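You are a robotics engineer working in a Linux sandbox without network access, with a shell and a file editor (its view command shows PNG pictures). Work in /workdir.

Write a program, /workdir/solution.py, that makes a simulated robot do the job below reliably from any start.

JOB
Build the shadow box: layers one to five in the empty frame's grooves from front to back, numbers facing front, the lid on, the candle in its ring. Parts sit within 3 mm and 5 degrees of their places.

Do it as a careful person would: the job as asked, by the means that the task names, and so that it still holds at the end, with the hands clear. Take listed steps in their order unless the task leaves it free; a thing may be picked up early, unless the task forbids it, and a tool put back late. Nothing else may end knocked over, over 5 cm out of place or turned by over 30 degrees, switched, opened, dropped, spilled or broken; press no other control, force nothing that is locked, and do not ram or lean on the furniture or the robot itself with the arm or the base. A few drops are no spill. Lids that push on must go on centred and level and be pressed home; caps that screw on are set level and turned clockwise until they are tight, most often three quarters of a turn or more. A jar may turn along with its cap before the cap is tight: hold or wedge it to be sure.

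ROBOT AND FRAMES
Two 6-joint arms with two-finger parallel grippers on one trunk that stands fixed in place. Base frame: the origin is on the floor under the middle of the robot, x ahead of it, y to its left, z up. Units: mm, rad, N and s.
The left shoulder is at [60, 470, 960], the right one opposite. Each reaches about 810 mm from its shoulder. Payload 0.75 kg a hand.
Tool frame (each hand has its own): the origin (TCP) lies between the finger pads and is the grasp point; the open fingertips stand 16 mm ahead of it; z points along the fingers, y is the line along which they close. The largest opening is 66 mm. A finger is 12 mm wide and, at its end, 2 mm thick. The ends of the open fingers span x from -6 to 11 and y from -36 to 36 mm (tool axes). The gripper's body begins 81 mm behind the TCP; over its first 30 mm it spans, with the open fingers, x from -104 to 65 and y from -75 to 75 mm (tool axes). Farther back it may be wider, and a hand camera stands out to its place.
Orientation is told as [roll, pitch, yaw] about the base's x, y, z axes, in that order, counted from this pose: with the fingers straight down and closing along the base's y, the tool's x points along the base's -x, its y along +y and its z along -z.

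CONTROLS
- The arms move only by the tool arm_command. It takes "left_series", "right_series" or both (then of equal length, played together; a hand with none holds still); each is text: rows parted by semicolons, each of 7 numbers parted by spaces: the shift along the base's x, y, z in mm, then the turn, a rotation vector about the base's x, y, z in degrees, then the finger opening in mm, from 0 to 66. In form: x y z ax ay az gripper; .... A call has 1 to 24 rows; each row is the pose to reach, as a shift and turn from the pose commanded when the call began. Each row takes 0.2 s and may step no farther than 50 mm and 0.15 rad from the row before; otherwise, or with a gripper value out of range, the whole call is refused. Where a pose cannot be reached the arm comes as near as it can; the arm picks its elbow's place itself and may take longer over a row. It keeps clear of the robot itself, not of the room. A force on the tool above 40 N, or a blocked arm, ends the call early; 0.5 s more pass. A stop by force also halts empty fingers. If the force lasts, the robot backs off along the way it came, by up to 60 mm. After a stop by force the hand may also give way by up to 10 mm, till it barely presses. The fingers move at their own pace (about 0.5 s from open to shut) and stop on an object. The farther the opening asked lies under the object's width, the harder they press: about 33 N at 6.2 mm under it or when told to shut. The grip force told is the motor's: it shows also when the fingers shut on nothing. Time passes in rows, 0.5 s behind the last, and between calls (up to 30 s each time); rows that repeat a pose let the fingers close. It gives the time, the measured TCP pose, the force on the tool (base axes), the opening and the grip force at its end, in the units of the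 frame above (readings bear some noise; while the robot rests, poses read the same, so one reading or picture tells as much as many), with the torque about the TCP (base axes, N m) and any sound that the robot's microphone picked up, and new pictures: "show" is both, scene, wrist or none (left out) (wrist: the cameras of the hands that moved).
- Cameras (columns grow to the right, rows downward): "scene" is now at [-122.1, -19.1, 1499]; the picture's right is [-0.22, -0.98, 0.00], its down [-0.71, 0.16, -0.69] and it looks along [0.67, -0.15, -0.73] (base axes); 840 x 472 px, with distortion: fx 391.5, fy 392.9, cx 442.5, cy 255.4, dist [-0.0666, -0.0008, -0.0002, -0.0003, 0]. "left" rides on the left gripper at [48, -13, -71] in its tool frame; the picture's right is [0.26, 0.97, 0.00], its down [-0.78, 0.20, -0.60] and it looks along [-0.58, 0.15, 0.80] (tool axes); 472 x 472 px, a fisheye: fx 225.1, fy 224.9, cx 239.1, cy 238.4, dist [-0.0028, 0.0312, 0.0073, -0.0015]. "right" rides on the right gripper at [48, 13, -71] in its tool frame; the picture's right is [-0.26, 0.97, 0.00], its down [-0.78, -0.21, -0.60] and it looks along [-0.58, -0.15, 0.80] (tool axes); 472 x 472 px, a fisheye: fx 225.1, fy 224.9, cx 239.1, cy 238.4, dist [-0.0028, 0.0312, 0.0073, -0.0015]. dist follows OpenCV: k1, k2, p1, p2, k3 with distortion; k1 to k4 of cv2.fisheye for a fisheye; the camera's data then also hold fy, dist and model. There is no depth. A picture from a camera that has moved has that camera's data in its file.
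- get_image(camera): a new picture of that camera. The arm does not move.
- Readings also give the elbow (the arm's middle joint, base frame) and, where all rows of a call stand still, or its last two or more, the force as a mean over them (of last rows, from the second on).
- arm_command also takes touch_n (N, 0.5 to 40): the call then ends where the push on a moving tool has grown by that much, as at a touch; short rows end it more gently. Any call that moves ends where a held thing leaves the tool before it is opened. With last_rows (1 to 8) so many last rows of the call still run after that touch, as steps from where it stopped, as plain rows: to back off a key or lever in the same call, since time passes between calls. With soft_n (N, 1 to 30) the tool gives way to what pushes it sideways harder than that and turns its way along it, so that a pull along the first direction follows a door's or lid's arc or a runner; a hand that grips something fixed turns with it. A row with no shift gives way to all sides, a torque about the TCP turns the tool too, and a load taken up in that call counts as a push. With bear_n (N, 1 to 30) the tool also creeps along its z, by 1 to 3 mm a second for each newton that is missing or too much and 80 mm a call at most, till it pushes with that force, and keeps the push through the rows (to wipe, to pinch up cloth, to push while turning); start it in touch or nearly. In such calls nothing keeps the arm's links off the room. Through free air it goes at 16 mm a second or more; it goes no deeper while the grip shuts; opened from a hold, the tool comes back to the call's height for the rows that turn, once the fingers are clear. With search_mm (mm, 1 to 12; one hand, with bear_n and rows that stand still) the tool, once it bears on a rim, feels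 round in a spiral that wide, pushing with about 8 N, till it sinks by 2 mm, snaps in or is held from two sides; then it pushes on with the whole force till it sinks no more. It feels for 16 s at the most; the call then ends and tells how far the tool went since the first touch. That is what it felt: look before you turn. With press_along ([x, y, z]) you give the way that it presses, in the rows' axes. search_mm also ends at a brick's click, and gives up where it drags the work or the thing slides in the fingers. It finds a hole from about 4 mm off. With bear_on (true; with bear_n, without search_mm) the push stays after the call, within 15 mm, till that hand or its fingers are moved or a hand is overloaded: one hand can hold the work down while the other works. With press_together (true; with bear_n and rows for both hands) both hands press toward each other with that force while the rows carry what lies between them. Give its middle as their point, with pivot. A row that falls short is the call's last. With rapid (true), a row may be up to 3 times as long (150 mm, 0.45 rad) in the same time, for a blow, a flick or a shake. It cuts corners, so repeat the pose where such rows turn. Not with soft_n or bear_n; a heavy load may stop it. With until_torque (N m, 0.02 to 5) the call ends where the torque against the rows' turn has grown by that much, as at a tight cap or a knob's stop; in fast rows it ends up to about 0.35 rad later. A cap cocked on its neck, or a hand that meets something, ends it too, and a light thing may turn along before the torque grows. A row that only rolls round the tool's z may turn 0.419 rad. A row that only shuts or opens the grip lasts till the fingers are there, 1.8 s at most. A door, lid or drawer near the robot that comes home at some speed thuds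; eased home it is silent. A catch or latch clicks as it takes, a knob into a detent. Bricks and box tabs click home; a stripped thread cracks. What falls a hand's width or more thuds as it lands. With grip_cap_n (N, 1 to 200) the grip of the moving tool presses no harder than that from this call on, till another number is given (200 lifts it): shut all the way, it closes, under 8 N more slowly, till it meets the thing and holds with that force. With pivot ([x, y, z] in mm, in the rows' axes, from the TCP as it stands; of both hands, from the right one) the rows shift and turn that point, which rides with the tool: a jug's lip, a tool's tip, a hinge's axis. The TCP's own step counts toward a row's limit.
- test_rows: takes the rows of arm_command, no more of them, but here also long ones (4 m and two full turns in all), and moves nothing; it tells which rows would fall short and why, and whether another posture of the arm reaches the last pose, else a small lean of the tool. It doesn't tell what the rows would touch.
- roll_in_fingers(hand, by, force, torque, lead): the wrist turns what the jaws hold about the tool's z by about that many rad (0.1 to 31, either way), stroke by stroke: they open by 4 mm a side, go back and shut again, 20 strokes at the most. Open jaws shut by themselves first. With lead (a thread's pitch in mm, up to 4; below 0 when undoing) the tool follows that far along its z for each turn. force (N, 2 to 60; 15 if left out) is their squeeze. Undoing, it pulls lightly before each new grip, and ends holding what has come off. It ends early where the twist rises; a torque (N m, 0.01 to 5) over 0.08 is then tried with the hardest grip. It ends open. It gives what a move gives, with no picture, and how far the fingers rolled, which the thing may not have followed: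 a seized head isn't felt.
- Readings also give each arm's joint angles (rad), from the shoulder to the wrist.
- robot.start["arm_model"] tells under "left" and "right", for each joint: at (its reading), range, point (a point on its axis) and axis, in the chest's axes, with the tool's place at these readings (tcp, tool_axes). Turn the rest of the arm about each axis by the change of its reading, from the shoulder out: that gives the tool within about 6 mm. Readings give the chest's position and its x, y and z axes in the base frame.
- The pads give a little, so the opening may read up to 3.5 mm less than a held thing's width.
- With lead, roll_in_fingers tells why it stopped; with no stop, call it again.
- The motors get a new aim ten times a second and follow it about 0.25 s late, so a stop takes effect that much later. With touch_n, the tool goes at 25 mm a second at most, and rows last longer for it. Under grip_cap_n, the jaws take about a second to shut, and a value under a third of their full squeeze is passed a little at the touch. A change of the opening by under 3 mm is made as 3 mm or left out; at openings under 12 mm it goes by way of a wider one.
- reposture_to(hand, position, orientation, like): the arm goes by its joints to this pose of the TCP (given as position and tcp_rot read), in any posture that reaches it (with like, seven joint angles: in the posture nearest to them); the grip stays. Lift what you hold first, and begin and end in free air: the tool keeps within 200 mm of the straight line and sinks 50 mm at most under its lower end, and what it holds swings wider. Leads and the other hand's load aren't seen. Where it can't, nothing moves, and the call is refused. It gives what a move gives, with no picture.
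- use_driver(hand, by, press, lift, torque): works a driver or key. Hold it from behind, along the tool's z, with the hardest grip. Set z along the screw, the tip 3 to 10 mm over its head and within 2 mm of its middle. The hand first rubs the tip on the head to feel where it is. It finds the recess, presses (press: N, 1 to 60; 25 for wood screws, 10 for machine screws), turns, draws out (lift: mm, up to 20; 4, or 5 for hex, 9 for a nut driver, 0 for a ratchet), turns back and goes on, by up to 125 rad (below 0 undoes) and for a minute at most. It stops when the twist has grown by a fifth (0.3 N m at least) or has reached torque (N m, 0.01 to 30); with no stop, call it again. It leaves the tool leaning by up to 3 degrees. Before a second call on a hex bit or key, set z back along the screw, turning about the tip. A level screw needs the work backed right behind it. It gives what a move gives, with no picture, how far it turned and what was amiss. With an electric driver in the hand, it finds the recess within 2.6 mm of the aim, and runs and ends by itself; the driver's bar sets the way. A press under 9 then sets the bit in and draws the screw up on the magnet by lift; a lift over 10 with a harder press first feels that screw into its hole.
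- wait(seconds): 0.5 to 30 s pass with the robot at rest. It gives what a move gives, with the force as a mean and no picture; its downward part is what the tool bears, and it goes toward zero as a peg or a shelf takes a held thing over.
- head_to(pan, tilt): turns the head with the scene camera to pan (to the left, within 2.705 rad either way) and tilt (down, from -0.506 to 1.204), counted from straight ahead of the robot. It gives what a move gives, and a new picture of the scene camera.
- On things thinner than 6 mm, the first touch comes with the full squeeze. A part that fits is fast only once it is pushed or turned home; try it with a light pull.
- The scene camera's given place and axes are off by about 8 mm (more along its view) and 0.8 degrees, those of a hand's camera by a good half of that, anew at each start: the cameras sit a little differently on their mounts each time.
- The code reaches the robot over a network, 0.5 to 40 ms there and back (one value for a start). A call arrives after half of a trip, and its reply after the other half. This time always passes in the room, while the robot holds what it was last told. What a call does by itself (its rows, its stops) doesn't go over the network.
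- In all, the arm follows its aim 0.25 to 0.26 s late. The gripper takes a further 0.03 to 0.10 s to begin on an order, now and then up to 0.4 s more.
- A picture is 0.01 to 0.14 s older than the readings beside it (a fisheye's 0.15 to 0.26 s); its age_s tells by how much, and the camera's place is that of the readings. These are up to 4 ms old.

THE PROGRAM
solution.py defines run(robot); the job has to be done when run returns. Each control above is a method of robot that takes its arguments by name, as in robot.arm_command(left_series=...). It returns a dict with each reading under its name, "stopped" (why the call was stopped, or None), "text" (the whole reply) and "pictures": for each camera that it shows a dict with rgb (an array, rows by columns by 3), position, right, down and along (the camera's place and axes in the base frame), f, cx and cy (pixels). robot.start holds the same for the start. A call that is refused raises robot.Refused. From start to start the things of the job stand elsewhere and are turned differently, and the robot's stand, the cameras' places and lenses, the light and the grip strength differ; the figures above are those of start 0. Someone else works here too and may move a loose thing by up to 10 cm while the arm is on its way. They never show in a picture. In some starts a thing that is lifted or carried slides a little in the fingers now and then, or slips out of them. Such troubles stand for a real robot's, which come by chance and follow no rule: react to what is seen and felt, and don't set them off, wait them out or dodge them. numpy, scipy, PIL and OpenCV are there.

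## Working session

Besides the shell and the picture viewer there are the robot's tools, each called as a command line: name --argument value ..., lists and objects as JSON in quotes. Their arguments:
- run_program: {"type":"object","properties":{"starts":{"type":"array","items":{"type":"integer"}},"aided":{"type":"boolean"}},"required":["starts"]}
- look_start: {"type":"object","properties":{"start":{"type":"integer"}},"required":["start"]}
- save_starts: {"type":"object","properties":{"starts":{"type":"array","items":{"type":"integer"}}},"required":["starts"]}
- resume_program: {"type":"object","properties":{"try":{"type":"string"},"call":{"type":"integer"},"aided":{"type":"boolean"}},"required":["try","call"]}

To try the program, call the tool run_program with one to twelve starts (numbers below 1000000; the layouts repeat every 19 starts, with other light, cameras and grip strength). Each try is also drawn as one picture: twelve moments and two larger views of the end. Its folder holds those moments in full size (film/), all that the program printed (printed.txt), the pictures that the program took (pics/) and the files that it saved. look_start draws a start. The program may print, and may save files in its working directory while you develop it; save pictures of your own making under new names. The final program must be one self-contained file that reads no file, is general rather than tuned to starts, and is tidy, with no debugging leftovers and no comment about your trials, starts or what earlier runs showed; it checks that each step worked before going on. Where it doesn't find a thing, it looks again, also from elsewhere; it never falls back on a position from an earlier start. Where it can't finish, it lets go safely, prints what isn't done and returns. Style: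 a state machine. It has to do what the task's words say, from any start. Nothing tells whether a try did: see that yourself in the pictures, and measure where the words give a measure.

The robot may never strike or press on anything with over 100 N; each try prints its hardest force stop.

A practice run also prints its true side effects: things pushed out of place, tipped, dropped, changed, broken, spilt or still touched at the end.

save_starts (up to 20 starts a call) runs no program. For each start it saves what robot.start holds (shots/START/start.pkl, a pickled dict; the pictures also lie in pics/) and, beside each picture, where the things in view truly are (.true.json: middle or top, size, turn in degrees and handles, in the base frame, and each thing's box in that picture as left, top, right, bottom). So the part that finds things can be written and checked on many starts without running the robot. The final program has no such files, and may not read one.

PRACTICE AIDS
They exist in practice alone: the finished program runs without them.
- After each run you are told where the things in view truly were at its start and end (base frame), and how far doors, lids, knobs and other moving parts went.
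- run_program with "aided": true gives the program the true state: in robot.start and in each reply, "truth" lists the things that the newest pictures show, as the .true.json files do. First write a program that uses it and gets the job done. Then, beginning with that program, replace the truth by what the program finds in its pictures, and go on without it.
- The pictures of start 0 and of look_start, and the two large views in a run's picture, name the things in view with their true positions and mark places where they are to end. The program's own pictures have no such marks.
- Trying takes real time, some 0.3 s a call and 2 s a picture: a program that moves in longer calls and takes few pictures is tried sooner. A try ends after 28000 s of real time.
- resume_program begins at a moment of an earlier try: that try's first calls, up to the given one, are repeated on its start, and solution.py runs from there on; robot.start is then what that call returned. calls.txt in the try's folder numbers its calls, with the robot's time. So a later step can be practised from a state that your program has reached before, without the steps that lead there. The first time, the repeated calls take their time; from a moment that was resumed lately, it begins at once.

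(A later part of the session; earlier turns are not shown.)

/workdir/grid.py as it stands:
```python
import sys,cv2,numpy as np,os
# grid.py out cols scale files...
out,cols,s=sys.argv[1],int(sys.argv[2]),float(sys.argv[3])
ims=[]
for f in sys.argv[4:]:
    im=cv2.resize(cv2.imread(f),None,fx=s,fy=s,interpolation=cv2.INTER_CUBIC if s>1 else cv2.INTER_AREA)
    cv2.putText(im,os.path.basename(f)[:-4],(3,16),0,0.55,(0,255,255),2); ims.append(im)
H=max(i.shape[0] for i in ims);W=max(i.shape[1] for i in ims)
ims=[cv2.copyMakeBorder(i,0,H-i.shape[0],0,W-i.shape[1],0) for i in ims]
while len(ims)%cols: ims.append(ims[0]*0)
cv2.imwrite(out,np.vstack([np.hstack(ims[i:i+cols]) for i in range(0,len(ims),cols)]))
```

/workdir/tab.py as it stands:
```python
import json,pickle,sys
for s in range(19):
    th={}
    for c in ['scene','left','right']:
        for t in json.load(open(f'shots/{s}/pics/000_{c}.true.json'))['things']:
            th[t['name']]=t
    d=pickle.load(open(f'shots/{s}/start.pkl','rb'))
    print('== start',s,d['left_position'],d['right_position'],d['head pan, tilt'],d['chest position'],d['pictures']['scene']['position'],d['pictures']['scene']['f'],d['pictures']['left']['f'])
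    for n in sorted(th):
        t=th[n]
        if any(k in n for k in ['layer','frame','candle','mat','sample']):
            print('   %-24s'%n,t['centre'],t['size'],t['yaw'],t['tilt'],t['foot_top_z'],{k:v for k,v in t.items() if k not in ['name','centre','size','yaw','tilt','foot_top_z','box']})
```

```bash
cd /workdir && cat src/30_vision.py && cat dev/lib.py && cat dev/t7.py && cat dev/base.py && cat dev/t4.py
```

```text
# ---------------------------------------------------------------- seeing

class View:
    """One picture, its lens, and where its camera is believed to be."""

    def __init__(self, picture):
        self.rgb = np.asarray(picture["rgb"], np.float32)
        self.focal = np.array([picture["f"], picture.get("fy", picture["f"])], float)
        self.centre = np.array([picture["cx"], picture["cy"]], float)
        self.dist = np.asarray(picture.get("dist", np.zeros(5)), float)
        self.fisheye = picture.get("model") == "fisheye"
        axes = np.array([picture["right"], picture["down"], picture["along"]], float).T
        self.pose = pose(picture["position"], Rotation.from_matrix(axes).as_matrix())

    def _bend(self, t):
        k, t2 = self.dist, t * t
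        if self.fisheye:
            return t * (1 + t2 * (k[0] + t2 * (k[1] + t2 * (k[2] + t2 * k[3]))))
        return t * (1 + t2 * (k[0] + t2 * (k[1] + t2 * k[4])))

    def project(self, points):
        local = apply(inverse(self.pose), points)
        radius = np.hypot(local[..., 0], local[..., 1]) + 1e-9
        angle = np.minimum(np.arctan2(radius, local[..., 2]), 1.5 if self.fisheye else 1.05)
        scale = self._bend(angle if self.fisheye else np.tan(angle)) / radius
        return local[..., :2] * scale[..., None] * self.focal + self.centre

    def rays(self, pixels):
        flat = (np.asarray(pixels, float) - self.centre) / self.focal
        radius = np.linalg.norm(flat, axis=-1) + 1e-12
        t = radius.copy()
        for _ in range(10):
            t += radius - self._bend(t)
        angle = t if self.fisheye else np.arctan(t)
        local = np.concatenate([flat * (np.sin(angle) / radius)[..., None], np.cos(angle)[..., None]], -1)
        return local @ self.pose[:3, :3].T

    def inside(self, pixels, margin=4):
        size = np.array(self.rgb.shape[1::-1])
        within = np.all((pixels >= margin) & (pixels <= size - 1 - margin), axis=-1)
        if self.fisheye:
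            within &= np.linalg.norm(pixels - self.centre, axis=-1) < 1.16 * self.focal[0] - margin
        return within

    def sample(self, pixels, image=None):
        pixels = np.asarray(pixels, np.float32)
        return cv2.remap(self.rgb if image is None else image, pixels[..., 0], pixels[..., 1], cv2.INTER_CUBIC,
                         borderMode=cv2.BORDER_REPLICATE)


def cast(scene, origin, rays, shrink=0.0):
    """Distance, shaded colour and index of the body that each ray meets first."""
    distance, colour, index = np.full(len(rays), np.inf), np.zeros((len(rays), 3)), np.full(len(rays), -1)
    for number, body in enumerate(scene):
        axes = body.pose[:3, :3]
        start, local = (origin - body.pose[:3, 3]) @ axes, rays @ axes
        some = np.flatnonzero(body.shape.may_meet(start, local))
        if len(some):
            far, paint, normal = body.shape.cast(start, local[some], shrink)
            nearer = far < distance[some]
            shade = 0.62 + 0.38 * np.clip(normal[nearer] @ axes[2], -0.5, 1)
            some = some[nearer]
            distance[some], colour[some], index[some] = far[nearer], paint[nearer] * shade[:, None], number
    return distance, colour, index


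class Outline:
    """Points on the visible edges of some bodies, each with the colour step expected across it."""

    def __init__(self, view, scene, bodies, spacing=2.5):
        eye = view.pose[:3, 3]
        edges = np.concatenate([np.concatenate([apply(b.pose, b.shape.edges[:, :2]),
                                                b.shape.edges[:, 2:] @ b.pose[:3, :3].T], 1) for b in bodies])
        facing = np.einsum("nij,nj->ni", edges[:, 2:], eye - edges[:, 0]) > 0
        smooth = np.einsum("ni,ni->n", edges[:, 2], edges[:, 3]) > 0.9
        numbers = np.flatnonzero(np.where(smooth, facing[:, 0] != facing[:, 1], facing.any(1)))
        sights = unit(edges[numbers, :2] - eye)
        counts = np.maximum(1, np.linalg.norm(sights[:, 1] - sights[:, 0], axis=1) * view.focal[0] // spacing)
        numbers = np.repeat(numbers, counts.astype(int))
        share = np.concatenate([np.zeros(0)] + [(np.arange(n) + 0.5) / n for n in counts])
        run = edges[numbers, 1] - edges[numbers, 0]
        points = edges[numbers, 0] + share[:, None] * run
        pixels = view.project(points)
        tangent = unit(view.project(points + 0.1 * unit(run)) - pixels)
        normals = np.stack([-tangent[:, 1], tangent[:, 0]], 1)
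        depth = np.linalg.norm(points - eye, axis=1)
        keep = np.flatnonzero(view.inside(pixels))
        keep = keep[cast(scene, eye, unit(points[keep] - eye), 0.02)[0] > depth[keep] - 0.2]
        colours = np.array([self._expected(view, scene, pixels[keep] + offset * normals[keep], depth[keep])
                            for offset in (-1.8, -0.3, 0.3, 1.8)])
        for unknown, known in ((0, 2), (1, 2), (2, 1), (3, 1)):
            blank = np.isnan(colours[unknown, :, 0])
            colours[unknown, blank] = np.maximum(colours[known, blank].mean(1, keepdims=True), 70)
        steps = np.linalg.norm(np.diff(np.log(colours + 10), axis=0), axis=2)
        clean = (steps[1] > 0.2) & (steps[0] < 0.15) & (steps[2] < 0.15)
        keep = keep[clean]
        self.points, self.pixels, self.normals = points[keep], pixels[keep], normals[keep]
        self.edge, self.share = numbers[keep], share[keep]
        self.step = unit(colours[2, clean] - colours[1, clean])

    @staticmethod
    def _expected(view, scene, pixels, depth):
        distance, colour, index = cast(scene, view.pose[:3, 3], view.rays(pixels))
        colour *= 1 - 0.2 * np.clip((distance - depth) / 40, 0, 1)[:, None]
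        colour[index < 0] = np.nan
        return colour

    def measure(self, view, reach):
        """How far across each point the matching edge lies in the picture, and how clear it is (0 to 1)."""
        offsets = np.arange(-reach - 1.5, reach + 1.51, 0.5)
        line = self.pixels[:, None] + offsets[:, None] * self.normals[:, None]
        tangent = np.stack([self.normals[:, 1], -self.normals[:, 0]], 1)[:, None]
        profile = sum(view.sample(line + k * tangent) for k in (-1, 0, 1)) / 3
        rise = profile[:, 4:] + profile[:, 3:-1] - profile[:, 1:-3] - profile[:, :-4]
        match = np.einsum("nkc,nc->nk", rise, self.step)
        offsets = offsets[3:-3]
        before, here, after = match[:, :-2], match[:, 1:-1], match[:, 2:]
        likeness = np.clip(here / (np.linalg.norm(rise[:, 1:-1], axis=2) + 1e-6), 0, 1)
        merit = np.sqrt(np.maximum(here, 0)) * likeness * np.exp(-0.5 * (offsets / reach) ** 2)
        merit *= (here >= before) & (here > after)
        best = (np.arange(len(merit)), merit.argmax(1))
        shift = np.clip((before[best] - after[best]) / np.minimum(before[best] - 2 * here[best] + after[best], -1e-6),
                        -1, 1)
        return offsets[best[1]] + shift / 4, (merit[best] > 0) * np.clip((here[best] - 8) / 25, 0, 1)


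class Fit:
    """Lays bodies onto a picture by a small common motion, given in the axes of a reference pose.

    spread holds the likely size of that motion: three turns, then three shifts.
    """

    def __init__(self, view, scene, bodies, reference, spread):
        self.view, self.scene, self.bodies = view, scene, bodies
        self.reference, self.spread = reference.copy(), np.asarray(spread, float)
        self.start = [body.pose.copy() for body in bodies]
        self.twist = np.zeros(6)
        self.quality, self.count = 0.0, 0
        self.covariance = np.diag(self.spread ** 2)

    @property
    def motion(self):
        return self.reference @ pose(self.twist[3:], self.twist[:3]) @ inverse(self.reference)

    def _set(self, twist):
        self.twist = twist
        motion = self.motion
        for body, start in zip(self.bodies, self.start):
            body.pose = motion @ start

    def _moved(self, local, twists):
        turns = Rotation.from_rotvec(twists[:, :3]).as_matrix()
        return self.view.project(apply(self.reference, local @ turns.transpose(0, 2, 1) + twists[:, None, 3:]))

    def _local(self, outline):
        return apply(inverse(self.motion @ self.reference), outline.points)

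    def search(self, tries=1500):
        """A wide random search, for when the bodies may be many pixels off."""
        random = np.random.default_rng(0)
        for blur, width in ((3.0, 1.0), (1.8, 0.35), (1.2, 0.15)):
            outline = Outline(self.view, self.scene, self.bodies, 2.0)
            if len(outline.points) < 12:
                break
            some = random.permutation(len(outline.points))[:220]
            local, normals, step = self._local(outline)[some], outline.normals[some], outline.step[some]
            soft = cv2.GaussianBlur(self.view.rgb, (0, 0), blur)
            slopes = np.concatenate([cv2.Sobel(soft, -1, 1, 0), cv2.Sobel(soft, -1, 0, 1)], 2) * blur / 8
            weights = np.concatenate([normals[:, :1] * step, normals[:, 1:] * step], 1).astype(np.float32)
            last = np.array(soft.shape[1::-1]) - 1
            best = self.twist[None]
            for narrowing in (1.0, 0.5, 0.3, 0.15):
                twists = best[random.integers(len(best), size=tries)]
                twists = np.vstack([best, twists + random.normal(size=(tries, 6)) * self.spread * width * narrowing])
                at = np.clip(np.rint(self._moved(local, twists)).astype(int), 0, last)
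                match = np.einsum("knc,nc->kn", slopes[at[..., 1], at[..., 0]], weights)
                score = np.clip(match / 14, -0.3, 1).mean(1) - 0.003 * ((twists / self.spread) ** 2).sum(1)
                best = twists[np.argsort(-score)[:12]]
            self._set(best[0])
        return self

    def refine(self, reaches=(3, 2, 1.5)):
        """Robust least squares on the edges near the outline; quality is the share of points that found one."""
        for reach in reaches:
            outline = Outline(self.view, self.scene, self.bodies)
            self.count, self.quality = len(outline.points), 0.0
            if self.count < 12:
                break
            offset, weight = outline.measure(self.view, reach)
            local, twist = self._local(outline), self.twist.copy()
            for scale in reach * np.array([0.8, 0.5, 0.3, 0.25, 0.25]):
                pixels = self._moved(local, twist + np.vstack([np.zeros(6), np.diag(self.spread) * 1e-3]))
                across = np.einsum("knc,nc->kn", pixels - outline.pixels, outline.normals)
                miss, slope = offset - across[0], (across[1:] - across[0]).T * 1e3
                trust = weight / (1 + (miss / scale) ** 2) ** 1.5 / 0.6 ** 2
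                normal = slope.T @ (slope * trust[:, None]) + np.eye(6)
                twist = twist + np.linalg.solve(normal, slope.T @ (trust * miss) - twist / self.spread) * self.spread
            self._set(twist)
            self.quality = float(np.mean((np.abs(miss) < 0.8) * np.minimum(2 * weight, 1)))
            self.covariance = np.linalg.inv(normal) * np.outer(self.spread, self.spread)
        return self

    def undo(self):
        self._set(np.zeros(6))

    def move_camera_instead(self):
        self.view.pose = inverse(self.motion) @ self.view.pose
        self.undo()

import glob,pickle,os,json
_here=os.path.dirname(os.path.abspath(__file__))
for _f in sorted(glob.glob(_here+'/../src/*.py')): exec(compile(open(_f).read(),_f,'exec'))
from scipy.optimize import least_squares
R0=np.diag([-1.,1,-1])
def readpose(r,h): return pose(r[h+'_position'],Rotation.from_euler('xyz',r[h+'_tcp_rot']).as_matrix()@R0)
def pics(run,cam):
    out=[];last={}
    for tag,r in pickle.load(open(_here+'/../runs/'+run+'/log.pkl','rb')):
        last={**last,**r}
        if cam in (r.get('pictures') or {}): out.append((tag,r['pictures'][cam],last))
    return out
def start(s): return pickle.load(open(f'{_here}/../shots/{s}/start.pkl','rb'))
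def truth(s):
    th={}
    for c in ['scene','left','right']:
        for t in json.load(open(f'{_here}/../shots/{s}/pics/000_{c}.true.json'))['things']: th[t['name']]=t
    return th
def overlay(view,scene,bodies,s=3,gamma=.8,im=None,reach=1.5):
    if im is None: im=cv2.resize((255*(np.clip(view.rgb,0,255)/255)**gamma).astype(np.uint8)[...,::-1],None,fx=s,fy=s,interpolation=cv2.INTER_CUBIC)
    o=Outline(view,scene,bodies)
    if len(o.points)==0: return im
    off,w=o.measure(view,reach)
    for a,ww,e in zip(o.pixels,w,off):
        cv2.circle(im,tuple(np.round(((a+.5)*s-.5)*16).astype(int)),int(5*s),(255,255,255) if ww<.1 else (0,255,0) if abs(e)<.5 else (0,0,255),-1,cv2.LINE_AA,4)
    return im
def ortho(view,M,o,ux,uy,w,h,s,gamma=1):
    a,b=np.meshgrid((np.arange(int(w*s))+.5)/s,(np.arange(int(h*s))+.5)/s)
    P=np.array(o,float)+a[...,None]*np.array(ux,float)+b[...,None]*np.array(uy,float)
    return (255*(np.clip(view.sample(view.project(apply(M,P))),0,255)/255)**gamma).astype(np.uint8)[...,::-1].copy()
def rule(im,s,x0,y0,st=10):
    h,w=im.shape[:2]
    for x in np.arange(np.ceil(x0/st)*st,x0+w/s,st):
        u=int((x-x0)*s); cv2.line(im,(u,0),(u,8),(0,255,255)); cv2.line(im,(u,h-8),(u,h),(0,255,255)); cv2.putText(im,'%d'%x,(u+2,20),0,.4,(0,255,255))
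    for y in np.arange(np.floor(y0/st)*st,y0-h/s,-st):
        v=int((y0-y)*s); cv2.line(im,(0,v),(8,v),(0,255,255));cv2.line(im,(w-8,v),(w,v),(0,255,255)); cv2.putText(im,'%d'%y,(10,v+4),0,.4,(0,255,255))
    return im
def sheet(ims,cols,name='a'):
    H=max(i.shape[0] for i in ims);W=max(i.shape[1] for i in ims)
    ims=[cv2.copyMakeBorder(np.ascontiguousarray(i),0,H-i.shape[0],0,W-i.shape[1],0) for i in ims]
    while len(ims)%cols: ims.append(ims[0]*0)
    cv2.imwrite(f'{_here}/../v/{name}.png',np.vstack([np.hstack(ims[i:i+cols]) for i in range(0,len(ims),cols)]))
def bundle(views,mk,par,free,groups=None,iters=(3,2,1.5,1.5),spread=(.05,.05,.05,8,8,8),pw=.1):
    """mk(par,i)->(scene,bodies). Each sample is tied to its edge by a linear model in the parameters (matched by nearest edge)."""
    par=dict(par); groups=groups or list(range(len(views))); G=max(groups)+1; nf=len(free); spread=np.array(spread)
    tot=np.zeros((G,6))
    def E(bs): return np.concatenate([apply(b.pose,b.shape.edges[:,:2]) for b in bs])
    for R in iters:
        A=np.zeros((nf+6*G,nf+6*G)); rows=[]
        for i,v in enumerate(views):
            sc,bs=mk(par,i); o=Outline(v,sc,bs)
            if len(o.points)<5: continue
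            off,w=o.measure(v,R); E0=E(bs); V0=E0.reshape(-1,3); J=np.zeros((len(off),nf+6*G))
            from scipy.spatial import cKDTree
            for k,n in enumerate(free):
                q=dict(par); q[n]+=.01; E1=E(mk(q,i)[1]); E1=np.concatenate([E1,E1[:,::-1]])
                d,j=cKDTree(E1.reshape(-1,6)).query(E0.reshape(-1,6)); E1=np.where((d<.1)[:,None,None],E1[j],E0)
                P=E1[o.edge,0]+(E1[o.edge,1]-E1[o.edge,0])*o.share[:,None]
                J[:,k]=((v.project(P)-o.pixels)*o.normals).sum(1)/.01
            keep=v.pose.copy()
            for k in range(6):
                x=np.zeros(6); x[k]=1e-3*spread[k]; v.pose=keep@pose(x[3:],x[:3]); J[:,nf+6*groups[i]+k]=((v.project(o.points)-o.pixels)*o.normals).sum(1)/1e-3
            v.pose=keep; rows.append((J,off,w))
        J,off,w=[np.concatenate(a) for a in zip(*rows)]; x=np.zeros(nf+6*G); pr=np.r_[[pw]*nf,np.ones(6*G)]; x0=np.r_[np.zeros(nf),(tot/spread).ravel()]
        for s in R*np.array([1,.6,.4,.3,.25,.25]):
            m=off-J@x; t=w/(1+(m/s)**2)**1.5/.36
            x=np.linalg.solve(J.T@(J*t[:,None])+np.diag(pr),J.T@(t*off)-pr*x0)
        for k,n in enumerate(free): par[n]+=float(np.clip(x[k],-2,2))
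        tw=x[nf:].reshape(G,6)*spread; tot+=tw
        for i,v in enumerate(views): v.pose=v.pose@pose(tw[groups[i],3:],tw[groups[i],:3])
        print(R,len(off),np.mean((abs(m)<.8)*np.minimum(2*w,1)).round(2),np.median(abs(m[w>.3])).round(3),{k:round(par[k],2) for k in free},flush=True)
    return par,tot
from lib import *
def calib(run,h):
    tag,p,r=pics(run,h)[3]; v=View(p); Tl=readpose(r,h); v.pose=nom=inverse(Tl)@v.pose
    fs=[Body(FINGER_TIPS[s],pose([0,s*r[h+'_grip_width']/2,0])) for s in (1,-1)]
    f=Fit(v,fs,fs,v.pose,(.006,.006,.006,3,3,6)).search(500).refine(); f.move_camera_instead(); print('mount',f.quality,v.pose[:3,3]-nom[:3,3]); return v.pose
def fingers(v,mount,w): return [Body(FINGERS[s],v.pose@inverse(mount)@pose([0,s*w/2,0])) for s in (1,-1)]
def layer(q,k):
    c=LAYER_COLOURS[k]; x=(k-3)*q['tp']; t=q['th']/2
    return Shape([box((-q['hw'],q['hw']),(-t,t),(0,q['H']),c),box((x-q['tw'],x+q['tw']),(-t,t),(q['H']-1,q['top']),c)])
par=dict(hw=59,H=95,top=113,tw=10,tp=23,th=2,bx=66,by=75,bz=22,sp=30,z0=8,**{f'l{k}':3 for k in (1,2,3,4)},l5=-3,**{f'x{k}':0 for k in range(1,6)},**{f'y{k}':0 for k in range(1,6)})
W=pose([299,250,749],[0,0,-89*DEG]); mat=Body(Shape([box((-390,390),(-117.5,117.5),(-9,0),TEAL)]),pose([301,25,749],[0,0,-89*DEG]))
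if __name__=='__main__':
  mount=calib('005_start8','left'); L=pics('005_start8','left')[:8]; V=[]
  for tag,p,r in L: v=View(p); v.pose=readpose(r,'left')@mount; V.append(v)
  def mk(q,i):
    bs=[Body(Shape([box((-q['bx'],q['bx']),(-q['by'],q['by']),(0,q['bz']),WALNUT)]),W.copy())]
    for j,k in enumerate((3,5,1,4,2)):
        bs.append(Body(layer(q,k),W@pose([q[f'x{k}'],(j-2)*q['sp']+q[f'y{k}'],q['z0']],[-q[f'l{k}']*DEG,0,0])))
    return bs+[mat]+fingers(V[i],mount,66),bs
  for i,v in enumerate(V):
    sc,bs=mk(par,i); f=Fit(v,sc,bs,v.pose,(.035,.035,.035,5,5,5)).search().refine(); f.move_camera_instead(); print(i,f.quality,f.count,f.twist.round(3))
  par,tot=bundle(V,mk,par,[k for k in par if k not in ('z0','sp')],iters=(3,3,2,1.5,1.5),pw=.5)
  sheet([overlay(V[i],*mk(par,i),3,.6)[y:y+700,350:1100] for i,y in ((0,100),(3,0),(4,150),(6,350))],2)
import numpy as np, pickle, time
from scipy.spatial.transform import Rotation as Rot
R0=np.diag([-1.,1,-1])
def rpy(r,p,y): return Rot.from_euler('xyz',[r,p,y]).as_matrix()@R0
def rz(a): return Rot.from_euler('z',a).as_matrix()
def rv(v): return Rot.from_rotvec(v).as_matrix()
class Bot:
    def __init__(s,robot):
        s.r=robot; s.last=robot.start; s.log=[]; s.grip={'left':66,'right':66}
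        s.truth={t['name']:t for t in robot.start.get('truth',[])} if isinstance(robot.start.get('truth',[]),list) else robot.start.get('truth')
    def rec(s,tag,res):
        s.last={**s.last,**res}; s.log.append((tag,res)); return res
    def pose(s,h): return np.array(s.last[h+'_position'],float),rpy(*s.last[h+'_tcp_rot'])
    def shift(s,h,d,w=(0,0,0),grip=None,step=40,hold=0,tag='',**kw):
        if grip is not None: s.grip[h]=grip
        d=np.array(d,float); w=np.array(w,float)
        n=max(1,int(np.ceil(max(np.linalg.norm(d)/step,np.linalg.norm(w)/0.145))))
        rows=[np.r_[d*k/n,np.degrees(w)*k/n,s.grip[h]] for k in list(range(1,n+1))+[n]*hold]
        txt=';'.join(' '.join('%.3f'%v for v in r) for r in rows)
        return s.rec((tag,h,d,w),s.r.arm_command(**{h+'_series':txt},**kw))
    def goto(s,h,p,R,**kw):
        p0,Rc=s.pose(h)
        return s.shift(h,np.array(p)-p0,Rot.from_matrix(R@Rc.T).as_rotvec(),**kw)
    def pic(s,c,tag=''):
        return s.rec((tag,c),s.r.get_image(camera=c))
    def save(s): pickle.dump(s.log,open('log.pkl','wb'))
from ba import *
from t3 import rule
L=pics('../runs/004_start6','right'); Ms=pickle.load(open('Ms.pkl','rb'))
wood=(165,125,78); rib=(200,170,115); paper=(230,220,180)
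def mk(q):
    m=[([q['xi'],0,0],[70,q['D'],106],wood),([-70,0,0],[-q['xi'],q['D'],106],wood),([-70,0,0],[70,q['Y'],q['base']],wood),
     ([-61,0,q['zb']],[61,q['fb'],106],wood),([-61,q['bb'],q['zb']],[61,q['D'],106],wood),([-61,0,0],[61,q['fb'],q['sill']],wood),
     ([-q['xp'],q['pi'],q['zp']],[q['xp'],q['po'],q['zb']],paper),([-61,q['bb'],0],[61,q['D'],q['zp']],wood)]
    for s in (-1,1):
        def bx(x0,x1,y0,y1,z0,z1,c): m.append(([min(s*x0,s*x1),y0,z0],[max(s*x0,s*x1),y1,z1],c))
        bx(q['xp'],61,q['bb'],q['D'],0,100,wood); bx(q['xf'],61,0,q['fb'],0,100,wood)
        for k in range(6):
            y0=q['fb'] if k==0 else q['g']+q['pitch']*(k-1)+q['mouth']; y1=q['bb'] if k==5 else q['g']+q['pitch']*k-q['mouth']
            bx(q['xr'],q['xi'],y0,y1,q['zr']-.3,q['zr'],rib)
        bx(q['xr'],q['xi'],q['fb'],q['bb'],0,99,(110,90,55))
    return m
par=dict(xi=60,D=66,Y=115,base=8,zb=94,fb=6,bb=60.5,sill=18,xp=54,xf=54,pi=63,po=65.5,zp=18,g=14,pitch=10,mouth=3.5,xr=54,zr=106)
use=[0,1,2,3,4,5,6,7,8,10,11,12]
par,M2=bundle([L[i][1] for i in use],[Ms[i] for i in use],mk,par,list(par))
for i,M in zip(use,M2): Ms[i]=M
pickle.dump(Ms,open('Ms2.pkl','wb'))
for i in use:
    p=L[i][1]; W=T(rz(np.radians(-89)),[336,-134,749])@T(p=[0,-57.5,0]); C=W@inv(Ms[i]); Cr=campose(p)
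    print(i,(C[:3,3]-Cr[:3,3]).round(1),np.degrees(Rot.from_matrix(C[:3,:3]@Cr[:3,:3].T).as_rotvec()).round(2))
ims=[]
for i in (2,11):
    M,info=refine(L[i][1],Ms[i],mk(par),(1.5,)); ims.append(show(L[i][1],info,3)[:1000,200:1100])
cv2.imwrite('../v/a.png',np.hstack(ims))
```

View /workdir/start0/pics/000_scene.png

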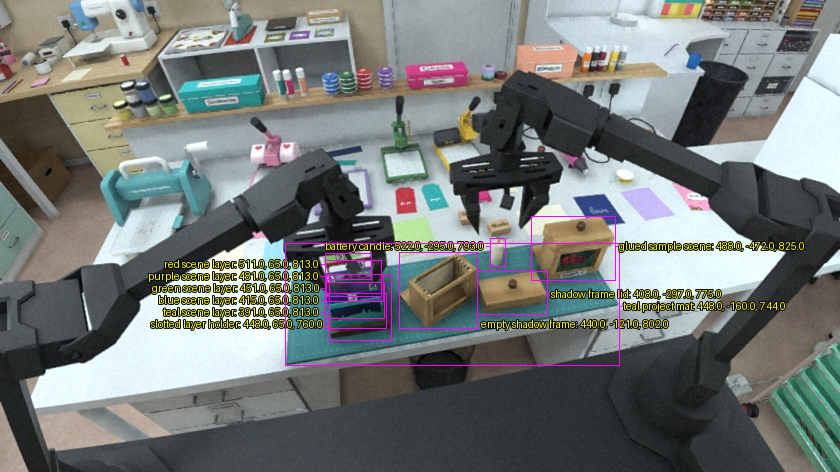

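```bash
cd /workdir && python tab.py | head -80; ls runs runs/005_start8 runs/005_start8/pics | head -80; cat dev/ex2.py
```

```text
== start 0 [284.6, 44.7, 1040.3] [293.5, -197.1, 1112.7] [-0.222, 0.815] [-0.0, -0.1, 959.9] [-122.1  -19.1 1499. ] 391.5 225.1
   battery candle           [522.0, -295.0, 793.0] [30.0, 30.0, 88.0] -176.0 0 [749.0, 837.0] {}
   blue scene layer         [415.0, 65.0, 813.0] [118.0, 2.0, 113.0] -90.0 3 [757.0, 870.0] {}
   empty shadow frame       [440.0, -121.0, 802.0] [140.0, 115.0, 106.0] -64.0 0 [749.0, 855.0] {}
   glued sample scene       [488.0, -472.0, 825.0] [148.0, 119.0, 152.0] -90.0 0 [749.0, 901.0] {}
   green scene layer        [451.0, 65.0, 813.0] [118.0, 2.0, 113.0] -90.0 3 [757.0, 870.0] {}
   purple scene layer       [481.0, 65.0, 813.0] [118.0, 2.0, 113.0] -90.0 3 [757.0, 870.0] {}
   red scene layer          [511.0, 65.0, 813.0] [118.0, 2.0, 113.0] -90.0 3 [757.0, 870.0] {}
   shadow frame lid         [408.0, -297.0, 775.0] [148.0, 74.0, 53.0] -90.0 0 [749.0, 802.0] {}
   slotted layer holder     [448.0, 65.0, 760.0] [132.0, 150.0, 22.0] -90.0 0 [749.0, 771.0] {}
   teal project mat         [448.0, -160.0, 744.0] [780.0, 235.0, 9.0] -90.0 0 [740.0, 749.0] {}
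   teal scene layer         [391.0, 65.0, 813.0] [118.0, 2.0, 113.0] -90.0 3 [757.0, 870.0] {}
== start 1 [333.5, 114.4, 988.2] [367.6, -196.9, 1018.6] [-0.358, 0.88] [-0.2, -0.1, 960.0] [-128.9  -29.2 1493.5] 420.6 225.1
   battery candle           [344.0, -248.0, 793.0] [30.0, 30.0, 88.0] -52.0 0 [749.0, 837.0] {}
   blue scene layer         [264.0, 117.0, 813.0] [118.0, 2.0, 113.0] -90.0 3 [757.0, 870.0] {}
   empty shadow frame       [290.0, -68.0, 802.0] [140.0, 115.0, 106.0] -90.0 0 [749.0, 855.0] {}
   glued sample scene       [340.0, -420.0, 825.0] [148.0, 119.0, 152.0] -90.0 0 [749.0, 901.0] {}
   green scene layer        [300.0, 117.0, 813.0] [118.0, 2.0, 113.0] -90.0 3 [757.0, 870.0] {}
   purple scene layer       [330.0, 117.0, 813.0] [118.0, 2.0, 113.0] -90.0 3 [757.0, 870.0] {}
   red scene layer          [360.0, 118.0, 813.0] [118.0, 2.0, 113.0] -90.0 3 [757.0, 870.0] {}
   shadow frame lid         [258.0, -245.0, 775.0] [148.0, 74.0, 53.0] -90.0 0 [749.0, 802.0] {}
   slotted layer holder     [297.0, 117.0, 760.0] [132.0, 150.0, 22.0] -90.0 0 [749.0, 771.0] {}
   teal project mat         [298.0, -108.0, 744.0] [780.0, 235.0, 9.0] -90.0 0 [740.0, 749.0] {}
   teal scene layer         [240.0, 117.0, 813.0] [118.0, 2.0, 113.0] -90.0 3 [757.0, 870.0] {}
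== start 2 [405.8, 440.1, 1090.9] [287.5, 8.3, 987.5] [0.148, 1.002] [0.2, 0.1, 960.0] [-132.6   11.1 1483.8] 413.1 225.1
   battery candle           [342.0, -112.0, 793.0] [30.0, 30.0, 88.0] -163.0 0 [749.0, 837.0] {}
   blue scene layer         [266.0, 243.0, 813.0] [118.0, 2.0, 113.0] -91.0 3 [757.0, 870.0] {}
   empty shadow frame       [296.0, 96.0, 802.0] [140.0, 115.0, 106.0] -173.0 0 [749.0, 855.0] {}
   glued sample scene       [333.0, -294.0, 825.0] [148.0, 119.0, 152.0] -91.0 0 [749.0, 901.0] {}
   green scene layer        [301.0, 243.0, 813.0] [118.0, 2.0, 113.0] -91.0 3 [757.0, 870.0] {}
   purple scene layer       [331.0, 243.0, 813.0] [118.0, 2.0, 113.0] -91.0 3 [757.0, 870.0] {}
   red scene layer          [361.0, 242.0, 813.0] [118.0, 2.0, 113.0] -91.0 3 [757.0, 870.0] {}
   shadow frame lid         [255.0, -119.0, 775.0] [148.0, 74.0, 53.0] -91.0 0 [749.0, 802.0] {}
   slotted layer holder     [298.0, 243.0, 760.0] [132.0, 150.0, 22.0] -91.0 0 [749.0, 771.0] {}
   teal project mat         [296.0, 18.0, 744.0] [780.0, 235.0, 9.0] -91.0 0 [740.0, 749.0] {}
   teal scene layer         [241.0, 244.0, 813.0] [118.0, 2.0, 113.0] -91.0 3 [757.0, 870.0] {}
== start 3 [346.9, 60.9, 989.1] [292.2, -199.6, 1106.0] [-0.225, 0.85] [-0.2, -0.1, 960.2] [-124.1  -18.9 1496.1] 398.0 225.1
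   battery candle           [405.0, -298.0, 793.0] [30.0, 30.0, 88.0] -179.0 0 [749.0, 837.0] {}
   blue scene layer         [316.0, 62.0, 813.0] [118.0, 2.0, 113.0] -89.0 3 [757.0, 870.0] {}
   empty shadow frame       [318.0, -117.0, 802.0] [140.0, 115.0, 106.0] 133.0 0 [749.0, 855.0] {}
   glued sample scene       [395.0, -474.0, 825.0] [148.0, 119.0, 152.0] -89.0 0 [749.0, 901.0] {}
   green scene layer        [351.0, 63.0, 813.0] [118.0, 2.0, 113.0] -89.0 3 [757.0, 870.0] {}
   purple scene layer       [381.0, 63.0, 813.0] [118.0, 2.0, 113.0] -89.0 3 [757.0, 870.0] {}
   red scene layer          [411.0, 63.0, 813.0] [118.0, 2.0, 113.0] -89.0 3 [757.0, 870.0] {}
   shadow frame lid         [312.0, -300.0, 775.0] [148.0, 74.0, 53.0] -89.0 0 [749.0, 802.0] {}
   slotted layer holder     [348.0, 63.0, 760.0] [132.0, 150.0, 22.0] -89.0 0 [749.0, 771.0] {}
   teal project mat         [351.0, -162.0, 744.0] [780.0, 235.0, 9.0] -89.0 0 [740.0, 749.0] {}
   teal scene layer         [291.0, 62.0, 813.0] [118.0, 2.0, 113.0] -89.0 3 [757.0, 870.0] {}
== start 4 [357.7, 215.7, 1065.2] [278.5, -72.9, 1049.0] [0.059, 0.997] [-0.1, 0.0, 960.1] [-131.6    4.5 1484.2] 462.1 225.1
   battery candle           [455.0, -134.0, 793.0] [30.0, 30.0, 88.0] 179.0 0 [749.0, 837.0] {}
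   blue scene layer         [366.0, 212.0, 813.0] [118.0, 2.0, 113.0] -91.0 3 [757.0, 870.0] {}
   empty shadow frame       [369.0, 41.0, 802.0] [140.0, 115.0, 106.0] 99.0 0 [749.0, 855.0] {}
   glued sample scene       [433.0, -326.0, 825.0] [148.0, 119.0, 152.0] -91.0 0 [749.0, 901.0] {}
   green scene layer        [401.0, 212.0, 813.0] [118.0, 2.0, 113.0] -91.0 3 [757.0, 870.0] {}
   purple scene layer       [431.0, 211.0, 813.0] [118.0, 2.0, 113.0] -91.0 3 [757.0, 870.0] {}
   red scene layer          [461.0, 211.0, 813.0] [118.0, 2.0, 113.0] -91.0 3 [757.0, 870.0] {}
   shadow frame lid         [354.0, -150.0, 775.0] [148.0, 74.0, 53.0] -91.0 0 [749.0, 802.0] {}
   slotted layer holder     [398.0, 212.0, 760.0] [132.0, 150.0, 22.0] -91.0 0 [749.0, 771.0] {}
   teal project mat         [396.0, -13.0, 744.0] [780.0, 235.0, 9.0] -91.0 0 [740.0, 749.0] {}
   teal scene layer         [341.0, 212.0, 813.0] [118.0, 2.0, 113.0] -91.0 3 [757.0, 870.0] {}
== start 5 [407.4, 265.5, 1022.8] [339.7, -94.4, 1027.5] [-0.264, 0.885] [0.1, -0.0, 960.1] [-126.9  -21.5 1493.1] 380.7 225.1
   battery candle           [421.0, -131.0, 793.0] [30.0, 30.0, 88.0] 1.0 0 [749.0, 837.0] {}
   blue scene layer         [315.0, 215.0, 813.0] [118.0, 2.0, 113.0] -90.0 3 [757.0, 870.0] {}
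   empty shadow frame       [342.0, 28.0, 802.0] [140.0, 115.0, 106.0] 164.0 0 [749.0, 855.0] {}
   glued sample scene       [388.0, -322.0, 825.0] [148.0, 119.0, 152.0] -90.0 0 [749.0, 901.0] {}
   green scene layer        [351.0, 215.0, 813.0] [118.0, 2.0, 113.0] -90.0 3 [757.0, 870.0] {}
   purple scene layer       [381.0, 215.0, 813.0] [118.0, 2.0, 113.0] -90.0 3 [757.0, 870.0] {}
   red scene layer          [411.0, 215.0, 813.0] [118.0, 2.0, 113.0] -90.0 3 [757.0, 870.0] {}
   shadow frame lid         [308.0, -147.0, 775.0] [148.0, 74.0, 53.0] -90.0 0 [749.0, 802.0] {}
   slotted layer holder     [348.0, 215.0, 760.0] [132.0, 150.0, 22.0] -90.0 0 [749.0, 771.0] {}
   teal project mat         [348.0, -10.0, 744.0] [780.0, 235.0, 9.0] -90.0 0 [740.0, 749.0] {}
   teal scene layer         [291.0, 215.0, 813.0] [118.0, 2.0, 113.0] -90.0 3 [757.0, 870.0] {}
== start 6 [350.9, 25.5, 986.9] [410.2, -394.8, 1067.9] [-0.068, 0.869] [-0.0, -0.2, 960.1] [-123.3   -5.7 1494.4] 454.9 225.1
   battery candle           [406.0, -293.0, 793.0] [30.0, 30.0, 88.0] -179.0 0 [749.0, 837.0] {}
   blue scene layer         [308.0, 51.0, 813.0] [118.0, 2.0, 113.0] -89.0 3 [757.0, 870.0] {}
   empty shadow frame       [336.0, -134.0, 802.0] [140.0, 115.0, 106.0] -89.0 0 [749.0, 855.0] {}
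   glued sample scene       [390.0, -485.0, 825.0] [148.0, 119.0, 152.0] -89.0 0 [749.0, 901.0] {}
   green scene layer        [344.0, 51.0, 813.0] [118.0, 2.0, 113.0] -89.0 3 [757.0, 870.0] {}
   purple scene layer       [373.0, 52.0, 813.0] [118.0, 2.0, 113.0] -89.0 3 [757.0, 870.0] {}
   red scene layer          [404.0, 52.0, 813.0] [118.0, 2.0, 113.0] -89.0 3 [757.0, 870.0] {}
runs:
002_start1
003_start7
004_start6
005_start8
006_start9

runs/005_start8:
calls.txt
film
film.png
log.pkl
pics
printed.txt
solution.py

runs/005_start8/pics:
000_left.json
000_left.png
000_right.json
000_right.png
000_scene.json
000_scene.png
003_left.json
003_left.png
005_left.json
005_left.png
008_left.json
008_left.png
010_left.json
010_left.png
013_left.json
013_left.png
015_left.json
015_left.png
017_left.json
017_left.png
020_left.json
020_left.png
024_right.json
024_right.png
027_right.json
027_right.png
029_right.json
029_right.png
032_right.json
032_right.png
034_right.json
034_right.png
037_right.json
037_right.png
039_right.json
039_right.png
042_right.json
042_right.png
045_right.json
045_right.png
048_left.json
048_left.png
049_right.json
049_right.png
def run(robot):
    b=Bot(robot)
    T={t['name']:t for t in robot.start['truth']}
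    def view(h,p,R,tag,show='wrist',**kw):
        b.goto(h,p,R,**kw); r=b.goto(h,p,R,show=show,tag=tag)
        print(tag,np.round(p,1),r[h+'_position'],r[h+'_tcp_rot'],r[h+'_contact_force'],r['stopped'])
    try:
        c=np.array(T['slotted layer holder']['centre']); c[2]=749
        h='left'; q=np.pi/2
        b.goto(h,c+[0,0,260],rpy(0,0,0))
        view(h,c+[-70,0,170],rpy(0,-.4,0),'h front')
        view(h,c+[-100,0,150],rpy(0,-.5,0),'h front low')
        view(h,c+[20,0,170],rpy(0,.3,0),'h top')
        view(h,c+[110,0,170],rpy(0,.5,0),'h back')
        view(h,c+[0,0,200],rpy(0,0,-q),'h side')
        view(h,c+[-40,30,160],rpy(0,0,-q),'h side2')
        view(h,c+[40,100,140],rpy(0,-.3,-q),'h side3')
        view(h,c+[0,130,100],rpy(0,-.5,-q),'h side4')
        b.goto(h,c+[0,130,250],rpy(0,0,-q))
        h='right'
        c=np.array(T['shadow frame lid']['centre']); c[2]=749
        b.goto(h,c+[0,0,260],rpy(0,0,0))
        view(h,c+[0,0,150],rpy(0,0,0),'l')
        view(h,c+[-30,0,110],rpy(0,-.2,0),'l2')
        view(h,c+[-20,0,120],rpy(0,0,q),'l3')
        view(h,c+[0,-70,130],rpy(0,-.1,q),'l4')
        c=np.array(T['battery candle']['centre']); c[2]=749
        view(h,c+[0,0,170],rpy(0,0,0),'c')
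        view(h,c+[-40,0,110],rpy(0,-.3,0),'c2')
        view(h,c+[80,0,110],rpy(0,0.5,0),'c3')
        view(h,c+[0,-45,110],rpy(0,-0.3,q),'c4')
        b.goto(h,[330,-120,1080],rpy(0,0,q))
        view(h,[330,-60,1080],rpy(0,-.9,q),'g')
        view('left',[330,130,1000],rpy(0,0,0),'g1',grip=66); b.pic('right','g1')
        view('left',[330,130,1000],rpy(0,0,-q),'g2',grip=66); b.pic('right','g2')
        view('left',[330,130,1000],rpy(0,0,-q),'g3',grip=14,show='both'); b.pic('right','g3')
        view('left',[330,130,1000],rpy(0,0,q),'g4',grip=0,show='both'); b.pic('right','g4')
    finally:
        b.save()Traceback (most recent call last):
  File "/workdir/tab.py", line 12, in <module>
    print('   %-24s'%n,t['centre'],t['size'],t['yaw'],t['tilt'],t['foot_top_z'],{k:v for k,v in t.items() if k not in ['name','centre','size','yaw','tilt','foot_top_z','box']})
    ~~~~~^^^^^^^^^^^^^^^^^^^^^^^^^^^^^^^^^^^^^^^^^^^^^^^^^^^^^^^^^^^^^^^^^^^^^^^^^^^^^^^^^^^^^^^^^^^^^^^^^^^^^^^^^^^^^^^^^^^^^^^^^^^^^^^^^^^^^^^^^^^^^^^^^^^^^^^^^^^^^^^^^^^^^^^
BrokenPipeError: [Errno 32] Broken pipe
```

```bash
cd /workdir && python grid.py v/a.png 4 1 runs/005_start8/pics/0{24,27,29,32,34,37,39,42}_right.png && python tab.py | grep -A11 "start 8 "
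```

```text
== start 8 [439.8, 402.8, 1065.7] [352.1, -20.9, 1007.5] [0.084, 0.937] [0.0, 0.1, 959.9] [-127.7    6.8 1488.8] 393.1 225.1
   battery candle           [362.0, -94.0, 793.0] [30.0, 30.0, 88.0] -179.0 0 [749.0, 837.0] {}
   blue scene layer         [266.0, 250.0, 813.0] [118.0, 2.0, 113.0] -89.0 3 [757.0, 870.0] {}
   empty shadow frame       [293.0, 65.0, 802.0] [140.0, 115.0, 106.0] -89.0 0 [749.0, 855.0] {}
   glued sample scene       [344.0, -286.0, 825.0] [148.0, 119.0, 152.0] -89.0 0 [749.0, 901.0] {}
   green scene layer        [302.0, 250.0, 813.0] [118.0, 2.0, 113.0] -89.0 3 [757.0, 870.0] {}
   purple scene layer       [331.0, 251.0, 813.0] [118.0, 2.0, 113.0] -89.0 3 [757.0, 870.0] {}
   red scene layer          [362.0, 251.0, 813.0] [118.0, 2.0, 113.0] -89.0 3 [757.0, 870.0] {}
   shadow frame lid         [262.0, -112.0, 775.0] [148.0, 74.0, 53.0] -89.0 0 [749.0, 802.0] {}
   slotted layer holder     [299.0, 250.0, 760.0] [132.0, 150.0, 22.0] -89.0 0 [749.0, 771.0] {}
   teal project mat         [301.0, 25.0, 744.0] [780.0, 235.0, 9.0] -89.0 0 [740.0, 749.0] {}
   teal scene layer         [241.0, 250.0, 813.0] [118.0, 2.0, 113.0] -89.0 3 [757.0, 870.0] {}
```

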